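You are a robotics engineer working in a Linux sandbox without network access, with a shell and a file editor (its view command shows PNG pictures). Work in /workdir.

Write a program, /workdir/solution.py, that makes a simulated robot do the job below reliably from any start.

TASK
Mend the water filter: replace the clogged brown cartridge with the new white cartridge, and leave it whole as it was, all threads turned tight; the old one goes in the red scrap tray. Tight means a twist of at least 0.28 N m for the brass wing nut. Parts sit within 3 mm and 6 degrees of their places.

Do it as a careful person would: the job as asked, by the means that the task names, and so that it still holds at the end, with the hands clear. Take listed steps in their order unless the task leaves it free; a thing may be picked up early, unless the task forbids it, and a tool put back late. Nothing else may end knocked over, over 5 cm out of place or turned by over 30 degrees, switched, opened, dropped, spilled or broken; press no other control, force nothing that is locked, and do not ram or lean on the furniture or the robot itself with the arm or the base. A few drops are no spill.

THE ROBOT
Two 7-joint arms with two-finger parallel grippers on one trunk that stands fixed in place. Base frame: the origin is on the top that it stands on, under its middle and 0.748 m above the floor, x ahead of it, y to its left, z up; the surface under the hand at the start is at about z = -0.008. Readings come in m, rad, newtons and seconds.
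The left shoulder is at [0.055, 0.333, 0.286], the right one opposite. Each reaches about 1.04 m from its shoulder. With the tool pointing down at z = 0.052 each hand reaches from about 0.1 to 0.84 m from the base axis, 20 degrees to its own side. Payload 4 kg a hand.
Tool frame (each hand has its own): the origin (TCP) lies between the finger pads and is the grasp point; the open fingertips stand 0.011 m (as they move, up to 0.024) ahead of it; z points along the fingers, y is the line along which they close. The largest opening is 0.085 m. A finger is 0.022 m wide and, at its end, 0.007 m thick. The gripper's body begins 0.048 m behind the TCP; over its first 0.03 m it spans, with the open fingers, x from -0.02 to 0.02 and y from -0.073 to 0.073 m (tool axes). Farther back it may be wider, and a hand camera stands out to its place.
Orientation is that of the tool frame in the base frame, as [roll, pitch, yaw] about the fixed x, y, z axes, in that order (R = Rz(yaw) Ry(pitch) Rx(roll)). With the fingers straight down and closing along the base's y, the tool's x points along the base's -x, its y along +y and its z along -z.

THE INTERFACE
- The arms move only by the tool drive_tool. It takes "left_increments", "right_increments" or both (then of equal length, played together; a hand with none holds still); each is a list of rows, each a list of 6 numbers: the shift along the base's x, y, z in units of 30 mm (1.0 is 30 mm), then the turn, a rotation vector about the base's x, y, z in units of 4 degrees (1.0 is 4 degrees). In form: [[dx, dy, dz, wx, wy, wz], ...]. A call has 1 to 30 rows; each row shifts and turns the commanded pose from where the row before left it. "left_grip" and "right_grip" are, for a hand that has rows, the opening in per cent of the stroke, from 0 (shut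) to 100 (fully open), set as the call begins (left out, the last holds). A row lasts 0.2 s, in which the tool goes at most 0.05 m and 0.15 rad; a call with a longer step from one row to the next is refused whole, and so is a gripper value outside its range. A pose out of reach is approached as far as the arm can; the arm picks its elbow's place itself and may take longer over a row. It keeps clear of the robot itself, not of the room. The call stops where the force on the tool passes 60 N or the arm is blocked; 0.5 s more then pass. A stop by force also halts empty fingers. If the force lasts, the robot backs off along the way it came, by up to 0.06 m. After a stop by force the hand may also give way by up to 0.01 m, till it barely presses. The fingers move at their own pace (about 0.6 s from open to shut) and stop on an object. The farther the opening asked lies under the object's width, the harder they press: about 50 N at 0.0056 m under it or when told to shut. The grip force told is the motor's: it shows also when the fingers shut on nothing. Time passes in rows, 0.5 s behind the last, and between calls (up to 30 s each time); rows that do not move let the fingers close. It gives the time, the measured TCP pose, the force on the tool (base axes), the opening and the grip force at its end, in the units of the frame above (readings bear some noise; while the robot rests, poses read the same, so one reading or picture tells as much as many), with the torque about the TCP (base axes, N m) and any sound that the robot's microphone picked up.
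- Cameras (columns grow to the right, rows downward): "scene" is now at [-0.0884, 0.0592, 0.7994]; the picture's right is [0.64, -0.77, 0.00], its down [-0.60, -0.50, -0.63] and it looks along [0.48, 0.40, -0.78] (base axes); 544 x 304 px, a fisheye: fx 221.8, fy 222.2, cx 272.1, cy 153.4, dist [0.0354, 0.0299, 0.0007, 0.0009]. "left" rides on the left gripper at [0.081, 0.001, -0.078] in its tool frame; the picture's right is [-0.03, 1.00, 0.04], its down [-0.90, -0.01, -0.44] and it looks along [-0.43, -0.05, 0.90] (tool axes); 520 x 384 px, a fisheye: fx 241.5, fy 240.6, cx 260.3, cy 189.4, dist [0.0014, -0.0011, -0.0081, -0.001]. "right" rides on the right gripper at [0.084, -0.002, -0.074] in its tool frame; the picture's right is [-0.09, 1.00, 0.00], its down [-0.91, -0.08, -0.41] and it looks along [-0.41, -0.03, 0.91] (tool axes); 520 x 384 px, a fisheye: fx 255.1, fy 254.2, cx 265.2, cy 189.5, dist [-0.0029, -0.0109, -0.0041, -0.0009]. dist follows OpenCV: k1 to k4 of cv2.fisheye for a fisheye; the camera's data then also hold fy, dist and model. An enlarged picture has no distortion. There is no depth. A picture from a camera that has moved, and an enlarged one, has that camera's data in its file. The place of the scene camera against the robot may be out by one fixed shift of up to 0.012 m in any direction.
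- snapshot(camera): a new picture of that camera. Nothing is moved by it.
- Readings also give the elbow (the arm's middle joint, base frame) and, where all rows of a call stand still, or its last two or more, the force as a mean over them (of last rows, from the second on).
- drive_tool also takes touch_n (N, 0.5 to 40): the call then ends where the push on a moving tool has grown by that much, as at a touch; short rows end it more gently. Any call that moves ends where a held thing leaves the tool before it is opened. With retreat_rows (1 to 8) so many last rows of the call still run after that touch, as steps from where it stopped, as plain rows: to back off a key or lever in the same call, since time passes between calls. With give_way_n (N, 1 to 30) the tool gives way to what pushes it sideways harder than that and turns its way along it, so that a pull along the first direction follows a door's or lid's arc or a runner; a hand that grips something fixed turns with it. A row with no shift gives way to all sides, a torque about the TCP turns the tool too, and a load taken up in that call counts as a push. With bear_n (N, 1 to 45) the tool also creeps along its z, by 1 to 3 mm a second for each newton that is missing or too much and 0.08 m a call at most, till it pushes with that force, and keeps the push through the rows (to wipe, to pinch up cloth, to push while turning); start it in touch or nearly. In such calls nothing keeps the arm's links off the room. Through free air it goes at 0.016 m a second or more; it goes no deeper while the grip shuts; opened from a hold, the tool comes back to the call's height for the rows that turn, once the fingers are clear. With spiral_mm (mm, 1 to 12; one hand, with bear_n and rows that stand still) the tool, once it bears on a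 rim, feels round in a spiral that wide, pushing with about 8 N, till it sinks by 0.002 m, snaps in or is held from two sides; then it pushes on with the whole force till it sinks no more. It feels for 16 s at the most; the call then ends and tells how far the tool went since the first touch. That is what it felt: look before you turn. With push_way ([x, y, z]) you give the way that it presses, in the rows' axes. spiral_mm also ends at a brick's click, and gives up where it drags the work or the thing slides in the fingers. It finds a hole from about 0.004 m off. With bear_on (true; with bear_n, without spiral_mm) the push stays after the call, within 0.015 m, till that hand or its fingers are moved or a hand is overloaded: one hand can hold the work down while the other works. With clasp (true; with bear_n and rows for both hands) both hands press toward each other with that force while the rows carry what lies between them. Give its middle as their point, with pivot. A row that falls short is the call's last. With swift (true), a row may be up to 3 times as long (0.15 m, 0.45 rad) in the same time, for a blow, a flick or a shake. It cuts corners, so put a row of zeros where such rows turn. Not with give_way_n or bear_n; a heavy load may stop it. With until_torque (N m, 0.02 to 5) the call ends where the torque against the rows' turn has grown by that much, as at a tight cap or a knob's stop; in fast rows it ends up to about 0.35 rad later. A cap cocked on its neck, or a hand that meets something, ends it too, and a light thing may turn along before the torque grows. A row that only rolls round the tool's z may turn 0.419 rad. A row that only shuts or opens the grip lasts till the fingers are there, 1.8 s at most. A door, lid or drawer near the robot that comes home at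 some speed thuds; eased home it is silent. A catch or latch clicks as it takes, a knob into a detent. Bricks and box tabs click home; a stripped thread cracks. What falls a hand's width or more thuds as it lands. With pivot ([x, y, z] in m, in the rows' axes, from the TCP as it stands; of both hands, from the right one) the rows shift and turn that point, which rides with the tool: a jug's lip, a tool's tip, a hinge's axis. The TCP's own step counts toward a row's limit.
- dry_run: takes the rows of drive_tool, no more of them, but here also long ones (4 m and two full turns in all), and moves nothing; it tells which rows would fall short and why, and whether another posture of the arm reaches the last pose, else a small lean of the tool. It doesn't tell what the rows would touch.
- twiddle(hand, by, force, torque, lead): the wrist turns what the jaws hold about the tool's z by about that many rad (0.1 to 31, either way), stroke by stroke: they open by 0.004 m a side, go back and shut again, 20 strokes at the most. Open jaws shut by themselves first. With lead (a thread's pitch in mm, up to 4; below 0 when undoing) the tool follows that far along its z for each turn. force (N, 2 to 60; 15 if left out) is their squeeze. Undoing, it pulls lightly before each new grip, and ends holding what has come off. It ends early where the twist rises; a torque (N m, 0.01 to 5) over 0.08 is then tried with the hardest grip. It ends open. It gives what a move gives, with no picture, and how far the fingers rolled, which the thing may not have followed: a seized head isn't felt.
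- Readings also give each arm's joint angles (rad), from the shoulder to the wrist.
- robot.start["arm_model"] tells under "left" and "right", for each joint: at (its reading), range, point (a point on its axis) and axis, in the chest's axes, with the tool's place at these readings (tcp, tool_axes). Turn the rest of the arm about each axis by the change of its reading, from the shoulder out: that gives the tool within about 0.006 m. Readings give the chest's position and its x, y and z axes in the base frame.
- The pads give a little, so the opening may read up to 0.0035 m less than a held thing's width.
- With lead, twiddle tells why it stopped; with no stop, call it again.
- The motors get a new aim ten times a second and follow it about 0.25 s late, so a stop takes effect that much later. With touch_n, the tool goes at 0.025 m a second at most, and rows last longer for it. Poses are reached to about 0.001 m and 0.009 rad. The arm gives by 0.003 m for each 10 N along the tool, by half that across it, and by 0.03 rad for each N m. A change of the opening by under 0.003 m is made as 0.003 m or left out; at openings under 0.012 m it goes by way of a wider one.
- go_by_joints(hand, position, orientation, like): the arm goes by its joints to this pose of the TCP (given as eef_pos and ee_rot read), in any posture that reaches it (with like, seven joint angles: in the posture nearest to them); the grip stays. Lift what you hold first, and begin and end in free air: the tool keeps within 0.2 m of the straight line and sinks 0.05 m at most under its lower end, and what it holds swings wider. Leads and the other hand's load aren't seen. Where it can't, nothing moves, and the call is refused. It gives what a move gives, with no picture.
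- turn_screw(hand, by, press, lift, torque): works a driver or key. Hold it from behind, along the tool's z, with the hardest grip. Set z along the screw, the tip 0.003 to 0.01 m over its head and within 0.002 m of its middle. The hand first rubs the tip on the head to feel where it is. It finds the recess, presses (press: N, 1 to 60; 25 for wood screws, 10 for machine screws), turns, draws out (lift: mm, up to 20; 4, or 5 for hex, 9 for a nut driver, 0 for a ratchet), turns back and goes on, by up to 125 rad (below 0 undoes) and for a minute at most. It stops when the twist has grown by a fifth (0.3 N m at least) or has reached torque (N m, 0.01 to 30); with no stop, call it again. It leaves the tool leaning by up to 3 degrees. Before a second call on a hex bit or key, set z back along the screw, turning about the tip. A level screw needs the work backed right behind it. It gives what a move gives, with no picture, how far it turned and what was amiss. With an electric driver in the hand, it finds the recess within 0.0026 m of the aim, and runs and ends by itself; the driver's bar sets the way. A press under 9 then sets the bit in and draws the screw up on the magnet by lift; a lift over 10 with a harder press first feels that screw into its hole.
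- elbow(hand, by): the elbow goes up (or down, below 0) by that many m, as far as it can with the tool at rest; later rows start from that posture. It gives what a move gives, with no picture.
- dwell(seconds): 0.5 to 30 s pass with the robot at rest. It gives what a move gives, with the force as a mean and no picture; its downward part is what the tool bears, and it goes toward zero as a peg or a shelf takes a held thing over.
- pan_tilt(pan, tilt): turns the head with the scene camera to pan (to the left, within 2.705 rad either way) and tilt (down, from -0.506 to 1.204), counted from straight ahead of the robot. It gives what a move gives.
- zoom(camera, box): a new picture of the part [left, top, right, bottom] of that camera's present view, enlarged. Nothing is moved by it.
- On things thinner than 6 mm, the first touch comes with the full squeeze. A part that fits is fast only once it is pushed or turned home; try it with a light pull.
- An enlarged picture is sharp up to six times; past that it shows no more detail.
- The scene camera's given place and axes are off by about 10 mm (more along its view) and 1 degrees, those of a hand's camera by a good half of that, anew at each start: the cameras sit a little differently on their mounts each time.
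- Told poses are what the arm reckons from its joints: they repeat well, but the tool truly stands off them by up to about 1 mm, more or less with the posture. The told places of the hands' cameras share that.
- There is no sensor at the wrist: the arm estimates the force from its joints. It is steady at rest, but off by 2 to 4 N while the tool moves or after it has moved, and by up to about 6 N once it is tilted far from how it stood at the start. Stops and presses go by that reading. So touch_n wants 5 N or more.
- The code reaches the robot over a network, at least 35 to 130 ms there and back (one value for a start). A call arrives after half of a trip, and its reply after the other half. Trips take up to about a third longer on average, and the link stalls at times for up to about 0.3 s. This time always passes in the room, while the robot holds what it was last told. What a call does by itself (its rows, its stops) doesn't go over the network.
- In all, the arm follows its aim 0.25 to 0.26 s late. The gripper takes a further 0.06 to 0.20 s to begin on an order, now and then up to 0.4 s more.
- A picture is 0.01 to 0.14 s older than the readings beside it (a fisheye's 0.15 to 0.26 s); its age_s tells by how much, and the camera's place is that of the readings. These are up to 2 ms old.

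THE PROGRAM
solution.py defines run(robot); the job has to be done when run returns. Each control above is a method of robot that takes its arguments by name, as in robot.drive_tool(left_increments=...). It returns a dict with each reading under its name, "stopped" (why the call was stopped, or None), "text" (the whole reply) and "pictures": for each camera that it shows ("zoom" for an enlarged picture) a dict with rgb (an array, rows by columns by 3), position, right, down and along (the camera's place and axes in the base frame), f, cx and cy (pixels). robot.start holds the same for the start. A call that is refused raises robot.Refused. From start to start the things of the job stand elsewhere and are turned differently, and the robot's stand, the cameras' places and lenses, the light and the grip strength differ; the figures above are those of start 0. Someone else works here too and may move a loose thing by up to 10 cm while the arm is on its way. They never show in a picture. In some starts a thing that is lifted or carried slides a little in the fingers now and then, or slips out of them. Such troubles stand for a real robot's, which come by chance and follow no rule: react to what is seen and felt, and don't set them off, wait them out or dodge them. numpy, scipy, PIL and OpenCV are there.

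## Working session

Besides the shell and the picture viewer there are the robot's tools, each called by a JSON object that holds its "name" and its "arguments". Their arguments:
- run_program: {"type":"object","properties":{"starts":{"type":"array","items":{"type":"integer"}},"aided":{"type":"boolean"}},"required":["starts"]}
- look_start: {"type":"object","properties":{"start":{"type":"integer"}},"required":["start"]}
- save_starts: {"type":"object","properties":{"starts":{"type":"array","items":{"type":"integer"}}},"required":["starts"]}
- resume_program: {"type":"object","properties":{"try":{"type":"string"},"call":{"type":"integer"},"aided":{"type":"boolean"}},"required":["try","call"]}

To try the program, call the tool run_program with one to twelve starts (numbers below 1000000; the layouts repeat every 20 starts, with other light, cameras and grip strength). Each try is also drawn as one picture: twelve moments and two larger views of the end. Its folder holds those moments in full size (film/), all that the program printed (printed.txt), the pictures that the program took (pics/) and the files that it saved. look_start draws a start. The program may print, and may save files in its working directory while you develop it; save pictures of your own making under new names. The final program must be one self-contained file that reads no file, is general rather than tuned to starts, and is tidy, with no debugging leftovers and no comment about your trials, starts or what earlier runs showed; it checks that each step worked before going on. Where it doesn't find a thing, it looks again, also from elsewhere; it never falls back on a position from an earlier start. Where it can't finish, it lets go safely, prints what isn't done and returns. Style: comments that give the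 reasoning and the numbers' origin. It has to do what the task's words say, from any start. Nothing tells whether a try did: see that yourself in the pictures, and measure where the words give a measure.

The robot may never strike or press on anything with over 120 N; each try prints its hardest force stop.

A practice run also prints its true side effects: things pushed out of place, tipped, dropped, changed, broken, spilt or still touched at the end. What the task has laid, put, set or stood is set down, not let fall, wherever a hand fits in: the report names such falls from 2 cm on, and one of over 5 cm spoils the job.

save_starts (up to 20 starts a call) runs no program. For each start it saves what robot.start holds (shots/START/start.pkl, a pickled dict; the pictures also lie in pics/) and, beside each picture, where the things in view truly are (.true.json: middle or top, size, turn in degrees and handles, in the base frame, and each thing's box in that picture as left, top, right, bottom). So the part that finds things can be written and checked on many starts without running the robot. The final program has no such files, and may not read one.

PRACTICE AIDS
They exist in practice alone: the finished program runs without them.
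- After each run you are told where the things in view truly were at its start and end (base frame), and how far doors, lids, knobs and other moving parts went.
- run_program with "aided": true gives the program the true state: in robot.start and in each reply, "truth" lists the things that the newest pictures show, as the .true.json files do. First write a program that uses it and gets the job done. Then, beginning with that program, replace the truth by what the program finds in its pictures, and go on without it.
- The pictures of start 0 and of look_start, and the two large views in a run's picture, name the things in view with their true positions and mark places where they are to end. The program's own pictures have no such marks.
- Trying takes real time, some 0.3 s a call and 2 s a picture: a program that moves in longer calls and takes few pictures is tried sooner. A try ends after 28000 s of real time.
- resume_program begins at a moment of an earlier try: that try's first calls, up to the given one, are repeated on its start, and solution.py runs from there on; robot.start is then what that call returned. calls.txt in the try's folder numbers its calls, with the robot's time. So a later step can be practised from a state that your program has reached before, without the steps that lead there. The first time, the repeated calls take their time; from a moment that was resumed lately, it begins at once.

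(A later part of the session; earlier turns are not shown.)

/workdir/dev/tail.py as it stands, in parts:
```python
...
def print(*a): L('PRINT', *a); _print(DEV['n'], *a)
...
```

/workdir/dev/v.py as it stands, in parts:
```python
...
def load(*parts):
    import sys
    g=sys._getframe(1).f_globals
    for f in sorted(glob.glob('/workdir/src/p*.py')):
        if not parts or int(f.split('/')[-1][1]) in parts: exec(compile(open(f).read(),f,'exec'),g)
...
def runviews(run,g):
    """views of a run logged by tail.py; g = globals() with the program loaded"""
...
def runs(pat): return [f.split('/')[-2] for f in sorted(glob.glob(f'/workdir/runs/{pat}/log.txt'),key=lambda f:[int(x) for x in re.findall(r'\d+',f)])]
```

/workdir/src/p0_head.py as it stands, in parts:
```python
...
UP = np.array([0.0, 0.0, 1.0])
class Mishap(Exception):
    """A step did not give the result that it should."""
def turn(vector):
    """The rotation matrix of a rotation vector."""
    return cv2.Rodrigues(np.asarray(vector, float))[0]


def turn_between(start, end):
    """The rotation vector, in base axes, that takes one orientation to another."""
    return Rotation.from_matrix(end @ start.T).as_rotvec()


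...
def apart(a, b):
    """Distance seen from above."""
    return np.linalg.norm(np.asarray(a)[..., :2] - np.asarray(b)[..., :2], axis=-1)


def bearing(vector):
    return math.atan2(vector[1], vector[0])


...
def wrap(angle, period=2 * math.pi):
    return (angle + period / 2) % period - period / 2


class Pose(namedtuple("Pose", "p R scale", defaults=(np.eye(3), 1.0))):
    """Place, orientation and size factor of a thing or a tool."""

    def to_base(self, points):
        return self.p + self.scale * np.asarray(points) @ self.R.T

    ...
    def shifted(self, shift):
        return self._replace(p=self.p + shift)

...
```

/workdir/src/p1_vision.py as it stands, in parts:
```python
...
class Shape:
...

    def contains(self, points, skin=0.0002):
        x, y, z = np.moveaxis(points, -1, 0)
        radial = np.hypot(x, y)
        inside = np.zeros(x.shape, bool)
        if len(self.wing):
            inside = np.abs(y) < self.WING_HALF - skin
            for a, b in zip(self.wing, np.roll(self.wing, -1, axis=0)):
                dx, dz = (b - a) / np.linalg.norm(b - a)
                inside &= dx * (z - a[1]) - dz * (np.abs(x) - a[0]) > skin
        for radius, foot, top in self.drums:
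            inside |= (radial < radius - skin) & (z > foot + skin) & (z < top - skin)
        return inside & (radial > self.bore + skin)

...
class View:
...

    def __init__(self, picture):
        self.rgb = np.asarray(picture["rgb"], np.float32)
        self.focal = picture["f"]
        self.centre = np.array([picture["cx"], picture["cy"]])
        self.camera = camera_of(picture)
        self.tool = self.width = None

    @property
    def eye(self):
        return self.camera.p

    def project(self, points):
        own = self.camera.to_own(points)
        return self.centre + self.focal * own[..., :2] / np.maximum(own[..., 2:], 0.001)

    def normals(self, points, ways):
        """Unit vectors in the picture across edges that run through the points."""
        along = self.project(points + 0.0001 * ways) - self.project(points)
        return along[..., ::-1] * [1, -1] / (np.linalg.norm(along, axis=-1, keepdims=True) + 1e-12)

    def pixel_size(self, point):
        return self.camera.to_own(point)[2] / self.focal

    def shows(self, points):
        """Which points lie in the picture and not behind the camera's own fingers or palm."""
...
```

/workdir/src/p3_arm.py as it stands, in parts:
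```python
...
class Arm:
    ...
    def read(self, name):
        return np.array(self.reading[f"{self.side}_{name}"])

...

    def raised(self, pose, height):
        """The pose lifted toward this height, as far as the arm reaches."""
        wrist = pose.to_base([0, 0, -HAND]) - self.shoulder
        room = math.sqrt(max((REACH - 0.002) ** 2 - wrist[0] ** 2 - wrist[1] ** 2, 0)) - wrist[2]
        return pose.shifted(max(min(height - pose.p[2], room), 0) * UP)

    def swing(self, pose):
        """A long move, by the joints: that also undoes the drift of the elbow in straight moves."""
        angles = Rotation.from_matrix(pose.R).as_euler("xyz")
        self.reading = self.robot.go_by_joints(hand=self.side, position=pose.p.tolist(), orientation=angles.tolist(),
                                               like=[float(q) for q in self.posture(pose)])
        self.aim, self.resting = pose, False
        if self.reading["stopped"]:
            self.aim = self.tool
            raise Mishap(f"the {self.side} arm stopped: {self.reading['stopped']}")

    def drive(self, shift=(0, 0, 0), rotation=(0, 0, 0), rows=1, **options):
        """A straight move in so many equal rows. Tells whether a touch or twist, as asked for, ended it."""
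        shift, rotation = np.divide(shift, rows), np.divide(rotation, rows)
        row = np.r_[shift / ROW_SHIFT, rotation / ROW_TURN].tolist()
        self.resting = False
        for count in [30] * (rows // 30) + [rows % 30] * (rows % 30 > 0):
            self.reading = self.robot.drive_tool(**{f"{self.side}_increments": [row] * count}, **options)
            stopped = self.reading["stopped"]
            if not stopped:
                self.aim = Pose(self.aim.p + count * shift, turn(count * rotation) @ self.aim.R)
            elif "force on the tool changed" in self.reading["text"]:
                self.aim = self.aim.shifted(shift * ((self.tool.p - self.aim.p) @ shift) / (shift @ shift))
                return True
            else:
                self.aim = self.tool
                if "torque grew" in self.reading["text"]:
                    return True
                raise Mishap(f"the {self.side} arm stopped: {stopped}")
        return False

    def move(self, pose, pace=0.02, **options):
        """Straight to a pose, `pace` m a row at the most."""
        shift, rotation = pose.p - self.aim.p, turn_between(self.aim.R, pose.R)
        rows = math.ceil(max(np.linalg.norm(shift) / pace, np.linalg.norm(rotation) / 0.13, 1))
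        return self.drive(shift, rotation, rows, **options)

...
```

```bash
cd /workdir && cat > dev/shares.py <<'E'
from v import *
import sys,collections
load(0,1,2)
res=collections.defaultdict(list)
for run in runs(sys.argv[1]):
    L,vs=runviews(run,globals())
    for v in vs:
        for name,pose,share,guess in v.fits:
            w=v.where.replace('move/','').replace('/look','').replace('line_up/','')
            onf=L['base'] and apart(pose[0],L['base'][0])<.02
            res[(w,name,bool(onf))].append((share,*((pose[0]-guess[0])*1000)))
for k,r in sorted(res.items()):
    r=np.array(r); print(k,len(r),'low',np.sort(r[:,0])[:4].round(2),'med',np.median(r[:,0]).round(2),'dz',r[:,3].min().round(1),np.median(r[:,3]).round(1),r[:,3].max().round(1),'dxy',np.hypot(r[:,1],r[:,2]).max().round(1))
E
cd dev && python shares.py '017_*'; cd ..; grep -n screw_down runs/017_start103/log.txt | tail -8 | sed -E 's/ q \[[^]]*\]//; s/ +/ /g' | cut -c1-220
```

```text
('fit_on/check_hold', 'CAP', True) 8 low [0.89 0.89 0.9  0.91] med 0.91 dz -1.7 0.4 1.2 dxy 0.4
('fit_on/check_hold', 'CARTRIDGE', True) 9 low [0.78 0.79 0.81 0.85] med 0.89 dz -1.9 -0.4 1.3 dxy 1.3
('fit_on/check_hold', 'DOME', True) 14 low [0.75 0.77 0.78 0.79] med 0.82 dz -6.6 0.0 0.9 dxy 0.6
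('fit_on/check_hold', 'NUT', True) 7 low [0.84 0.84 0.84 0.84] med 0.84 dz -2.5 -0.9 1.5 dxy 0.7
('fit_on/let_go/sight', 'CAP', True) 8 low [0.68 0.7  0.73 0.74] med 0.74 dz -0.1 0.2 0.8 dxy 0.8
('fit_on/let_go/sight', 'CARTRIDGE', True) 9 low [0.8  0.81 0.82 0.82] med 0.83 dz -0.4 0.4 0.8 dxy 0.7
('fit_on/let_go/sight', 'DOME', True) 7 low [0.74 0.8  0.81 0.82] med 0.82 dz -0.5 0.2 0.3 dxy 1.1
('fit_on/let_go/sight', 'NUT', True) 7 low [0.83 0.83 0.84 0.86] med 0.86 dz 0.8 2.0 3.0 dxy 1.8
('measure_filter', 'KNOB_TOP', True) 36 low [0.31 0.31 0.31 0.61] med 0.74 dz -9.1 1.8 10.5 dxy 3.7
('measure_filter', 'KNOB_WITH_HUB', False) 9 low [0.28 0.33 0.34 0.35] med 0.39 dz -13.7 -1.1 10.2 dxy 78.8
('measure_filter', 'KNOB_WITH_HUB', True) 75 low [0.22 0.22 0.23 0.25] med 0.81 dz -17.9 -1.4 18.9 dxy 33.1
('measure_filter', 'NUT', True) 48 low [0.15 0.15 0.15 0.23] med 0.76 dz -1.3 -0.4 1.6 dxy 2.7
('measure_filter/overlook/calibrate', '?', False) 24 low [0.88 0.88 0.91 0.91] med 0.96 dz -0.5 -0.0 0.2 dxy 0.1
('set_down/check_hold', 'CAP', False) 10 low [0.77 0.8  0.92 0.93] med 0.94 dz -1.6 0.2 0.9 dxy 0.4
('set_down/check_hold', 'CARTRIDGE', False) 12 low [0.15 0.17 0.56 0.78] med 0.86 dz -1.1 -0.2 4.5 dxy 4.2
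('set_down/check_hold', 'DOME', False) 11 low [0.75 0.8  0.81 0.83] med 0.84 dz -0.5 -0.1 0.7 dxy 0.4
('set_down/check_hold', 'NUT', False) 11 low [0.71 0.75 0.76 0.76] med 0.78 dz -4.9 -2.0 2.9 dxy 1.5
('set_down/let_go/sight', 'CAP', False) 10 low [0.75 0.77 0.8  0.8 ] med 0.81 dz -0.1 0.2 1.0 dxy 0.8
('set_down/let_go/sight', 'CARTRIDGE', False) 10 low [0.91 0.91 0.92 0.93] med 0.95 dz -2.9 0.3 0.6 dxy 9.8
('set_down/let_go/sight', 'DOME', False) 11 low [0.83 0.84 0.85 0.87] med 0.88 dz -0.5 0.1 0.5 dxy 1.1
('set_down/let_go/sight', 'NUT', False) 11 low [0.74 0.76 0.76 0.78] med 0.78 dz -0.4 0.2 0.5 dxy 1.3
('set_down/overlook', 'CARTRIDGE', False) 24 low [0.26 0.45 0.68 0.84] med 0.93 dz -1.1 1.2 4.2 dxy 120.1
('set_down/overlook', 'DOME', False) 2 low [0.76 0.83] med 0.79 dz -3.0 -1.2 0.6 dxy 1.7
('set_down/overlook', 'NUT', False) 15 low [0.31 0.34 0.41 0.46] med 0.7 dz -3.2 -1.6 0.6 dxy 134.9
('survey', 'CARTRIDGE', False) 12 low [0.87 0.88 0.89 0.9 ] med 0.93 dz 0.0 0.0 0.0 dxy 232.6
('take/overlook', 'CAP', False) 15 low [0.21 0.76 0.76 0.77] med 0.82 dz -2.7 -0.6 1.5 dxy 110.1
('take/overlook', 'CARTRIDGE', False) 13 low [0.15 0.16 0.87 0.87] med 0.89 dz -1.3 0.1 3.2 dxy 128.5
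('take/overlook', 'DOME', False) 19 low [0.38 0.39 0.53 0.75] med 0.9 dz -1.8 -0.1 1.4 dxy 140.7
('take/overlook', 'NUT', False) 29 low [0.64 0.69 0.7  0.7 ] med 0.76 dz -3.5 -2.3 -1.0 dxy 3.1
('take/overlook/calibrate', '?', False) 16 low [0.92 0.92 0.95 0.95] med 0.96 dz -0.2 -0.0 0.1 dxy 0.1
('take/sight', 'CAP', False) 10 low [0.77 0.77 0.79 0.81] med 0.81 dz -1.6 -0.6 0.2 dxy 1.6
('take/sight', 'CAP', True) 11 low [0.68 0.69 0.72 0.72] med 0.74 dz -0.3 0.3 0.5 dxy 0.5
('take/sight', 'CARTRIDGE', False) 11 low [0.89 0.89 0.9  0.9 ] med 0.92 dz -0.5 -0.3 0.2 dxy 1.1
('take/sight', 'CARTRIDGE', True) 10 low [0.82 0.83 0.84 0.85] med 0.86 dz -0.3 0.2 0.6 dxy 1.5
('take/sight', 'DOME', False) 9 low [0.82 0.84 0.84 0.84] med 0.87 dz -0.8 -0.5 0.1 dxy 0.7
('take/sight', 'DOME', True) 13 low [0.73 0.76 0.78 0.83] med 0.84 dz -0.5 -0.1 0.5 dxy 1.0
('take/sight', 'NUT', False) 8 low [0.7  0.75 0.79 0.8 ] med 0.8 dz -1.5 -1.1 -0.2 dxy 1.6
('take/sight', 'NUT', True) 11 low [0.79 0.79 0.83 0.83] med 0.84 dz -0.2 0.0 0.5 dxy 0.9
343: 342 616.0 move/fit_on/screw_down/regrip/grip l [ 322.5 -112.1 202.4] F [1 0 1] T -0.12 w 49.7 held[ 1 -1 12] tilt0 yaw21 
344: 343 618.9 move/fit_on/screw_down/regrip/spin l [ 322. -112.3 202. ] F [ 0 2 -1] T 0.0 w 49.7 held[-1 1 12] tilt0 yaw21 
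345: 344 620.2 move/fit_on/screw_down/regrip/close_on/grip l [ 322.9 -113. 202.7] F [ 2 -2 0] T -0.03 w 15.9 held[-1 0 13] tilt0 yaw21 
346: 345 622.9 move/fit_on/screw_down/spin l [ 321.4 -113.7 202.1] F [-2 -2 1] T -0.17 w 15.9 held[-1 0 12] tilt0 yaw21 
347: 346 623.9 move/fit_on/screw_down/regrip/grip l [ 322.7 -112.1 201.8] F [1 2 1] T -0.11 w 50.0 held[ 2 -1 12] tilt0 yaw21 
348: 347 626.8 move/fit_on/screw_down/regrip/spin l [ 322.2 -113.1 201.8] F [1 0 1] T -0.02 w 49.7 held[-1 1 12] tilt0 yaw21 
349: 348 628.1 move/fit_on/screw_down/regrip/close_on/grip l [ 322.8 -113.2 202.2] F [ 0 -2 2] T 0.03 w 15.9 held[-1 0 12] tilt0 yaw21 
350: 349 630.0 move/fit_on/screw_down/spin l [ 322.5 -114. 201.9] F [1 0 1] T -0.14 w 15.9 held[ 0 0 12] tilt0 yaw22 stopped in row 5 (left hand): the torque grew by the amount asked; the commanded pose is now the measur
```

View /workdir/runs/017_start105/film.png

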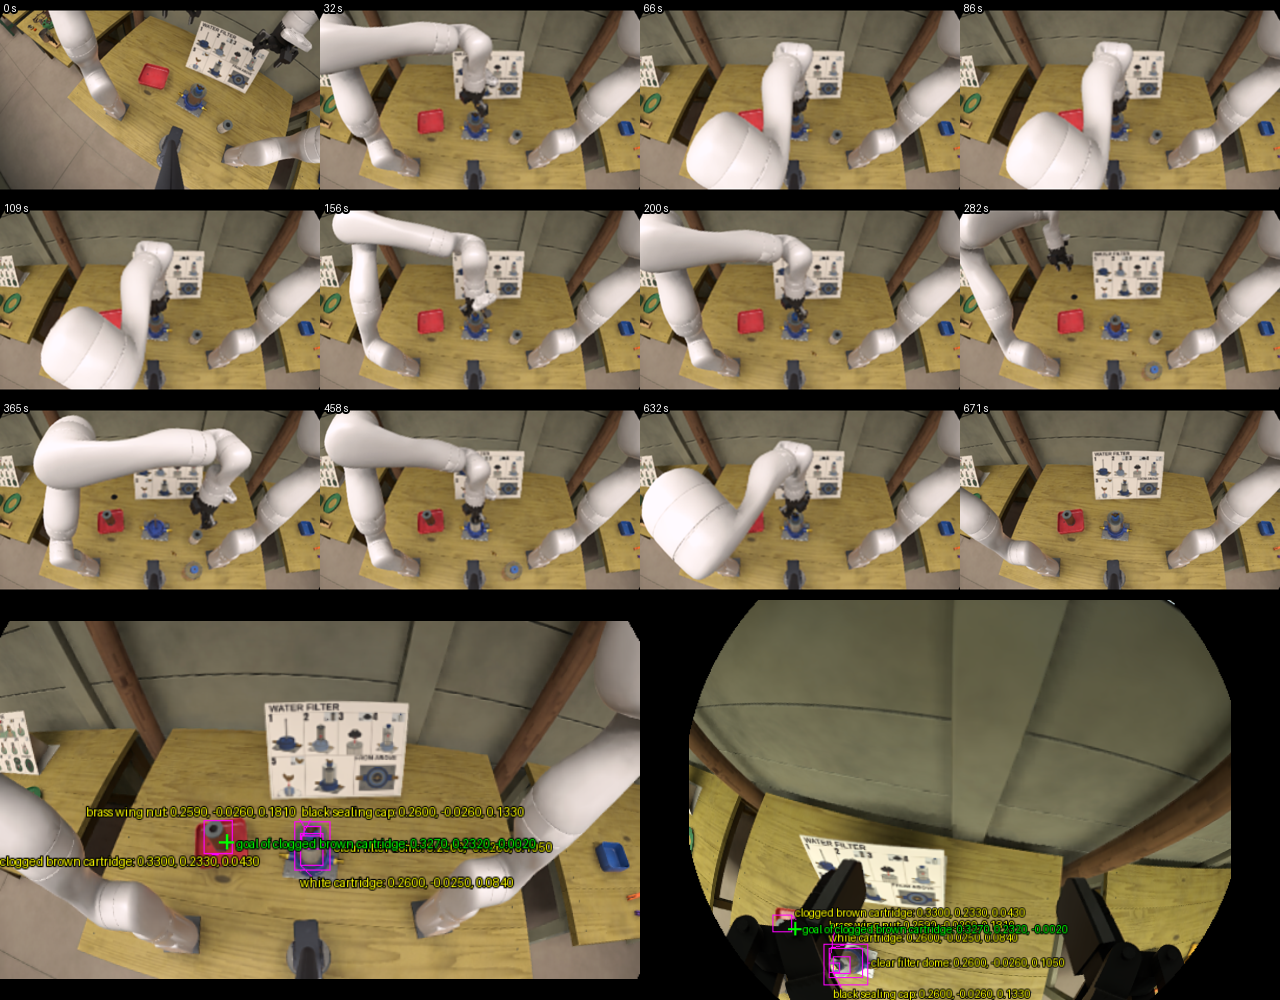

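```bash
cd /workdir && cp -r src src_v1
python - <<'E'
s=open('src/p1_vision.py').read()
s=s.replace('''    def contains(self, points, skin=0.0002):''','''    def extent(self, pose, way):
        """How far the part reaches from its origin in a direction of the base frame."""
        x, y, z = pose.scale * way @ pose.R
        rims = [(0, 0), *self.rings, *self.drums[:, :2], *self.drums[:, ::2]]
        return max([radius * math.hypot(x, y) + height * z for radius, height in rims]
                   + [out * abs(x) + self.WING_HALF * abs(y) + height * z for out, height in self.wing])

    def contains(self, points, skin=0.0002):''')
open('src/p1_vision.py','w').write(s)

s=open('src/p0_head.py').read()
s=s.replace('''    def to_base(self, points):''','''    @property
    def yaw(self):
        return bearing(self.R[:, 0])

    @property
    def tilt(self):
        """The angle between its own z and the vertical."""
        return math.acos(np.clip(self.R[2, 2], -1, 1))

    def to_base(self, points):''')
open('src/p0_head.py','w').write(s)

s=open('src/p3_arm.py').read()
a=s.index('    def raised(self'); b=s.index('    def drive(self')
s=s[:a]+'''    def raised(self, pose, height):
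        """The pose lifted toward this height, as far as the arm reaches."""
        lifted = (pose.shifted(lift * UP) for lift in np.arange(height - pose.p[2], 0, -0.002))
        return next((high for high in lifted if self.posture(high)), pose)

    def twist(self, pose):
        """How far a pose turns the hand about the vertical from the middle of its range."""
        return wrap(pose.yaw - bearing(pose.p - self.shoulder))

    def swing(self, pose, splits=3):
        """A long move, by the joints: that also undoes the drift of the elbow in straight moves.

        A leaning hand dips when it turns that way, so a wide turn is halved, as is a refused move."""
        start = self.aim
        twist = self.twist(pose) - self.twist(start)
        lean = math.pi - min(start.tilt, pose.tilt)
        if (splits == 0 or abs(twist) * lean < 0.6) and self.go_by_joints(pose):
            return
        if splits == 0:
            self.move(pose)
            return
        sweep = wrap(bearing(pose.p - self.shoulder) - bearing(start.p - self.shoulder))
        # Halfway lies on an arc round the shoulder, as the arm can't reach close to its own base.
        half_sweep, half_yaw = turn(sweep / 2 * UP), turn((sweep + twist) / 2 * UP)
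        out = (half_sweep @ (start.p - self.shoulder) + half_sweep.T @ (pose.p - self.shoulder)) / 2
        half_lean = turn(turn_between(half_yaw @ start.R, half_yaw.T @ pose.R) / 2)
        self.swing(Pose(self.shoulder + out, half_lean @ half_yaw @ start.R), splits - 1)
        self.swing(pose, splits - 1)

    def go_by_joints(self, pose):
        """Tells whether the robot had a way there."""
        posture = self.posture(pose)
        if posture is None:
            return False
        try:
            self.reading = self.robot.go_by_joints(
                hand=self.side, position=pose.p.tolist(), like=[float(angle) for angle in posture],
                orientation=Rotation.from_matrix(pose.R).as_euler("xyz").tolist())
        except self.robot.Refused:
            return False
        self.aim, self.resting = pose, False
        if self.reading["stopped"]:
            self.aim = self.tool
            raise Mishap(self.reading["stopped"])
        return True

'''+s[b:]
s=s.replace('''raise Mishap(f"the {self.side} arm stopped: {stopped}")''','raise Mishap(stopped)')
open('src/p3_arm.py','w').write(s)
E
grep -h -o -i -E "[^ ]* ?[^ ]* ?[^ ]* ?(short|reach|limit)[^;]{0,100}" runs/01[0-7]*/log.txt runs/00*/printed.txt 2>/dev/null | sed -E 's/[0-9.]+/N/g' | sort | uniq -c | sort -rn | head
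```

```text
      5 ; short by N m and N rad)']
      3 hand out of reach, approached as far as the arm can: row N (row N: joint N, N at its end (N is at the shoulder)
      2 hand out of reach, approached as far as the arm can: row N (row N: joint N, N, N at its end (N is at the shoulder)
      2 UP, selfNlean, **selfNlimits(selfNheld, place)))
      1 tool passed its limit at N N (the readings are from after the stop)
      1 no clear posture reaches the last pose from here)', 'truth': [{'name': 'white cartridge', 'centre': [N, -N, N], 
      1 no clear posture reaches the last pose from here)', 'right hand would fall short': 'row N (row N: joint N at its end (N is
      1 hand would fall short: row N (row N: joint N at its end (N is at the shoulder)
      1 at the shoulder); short by N m and N rad
      1 ; short by N m and N rad
```

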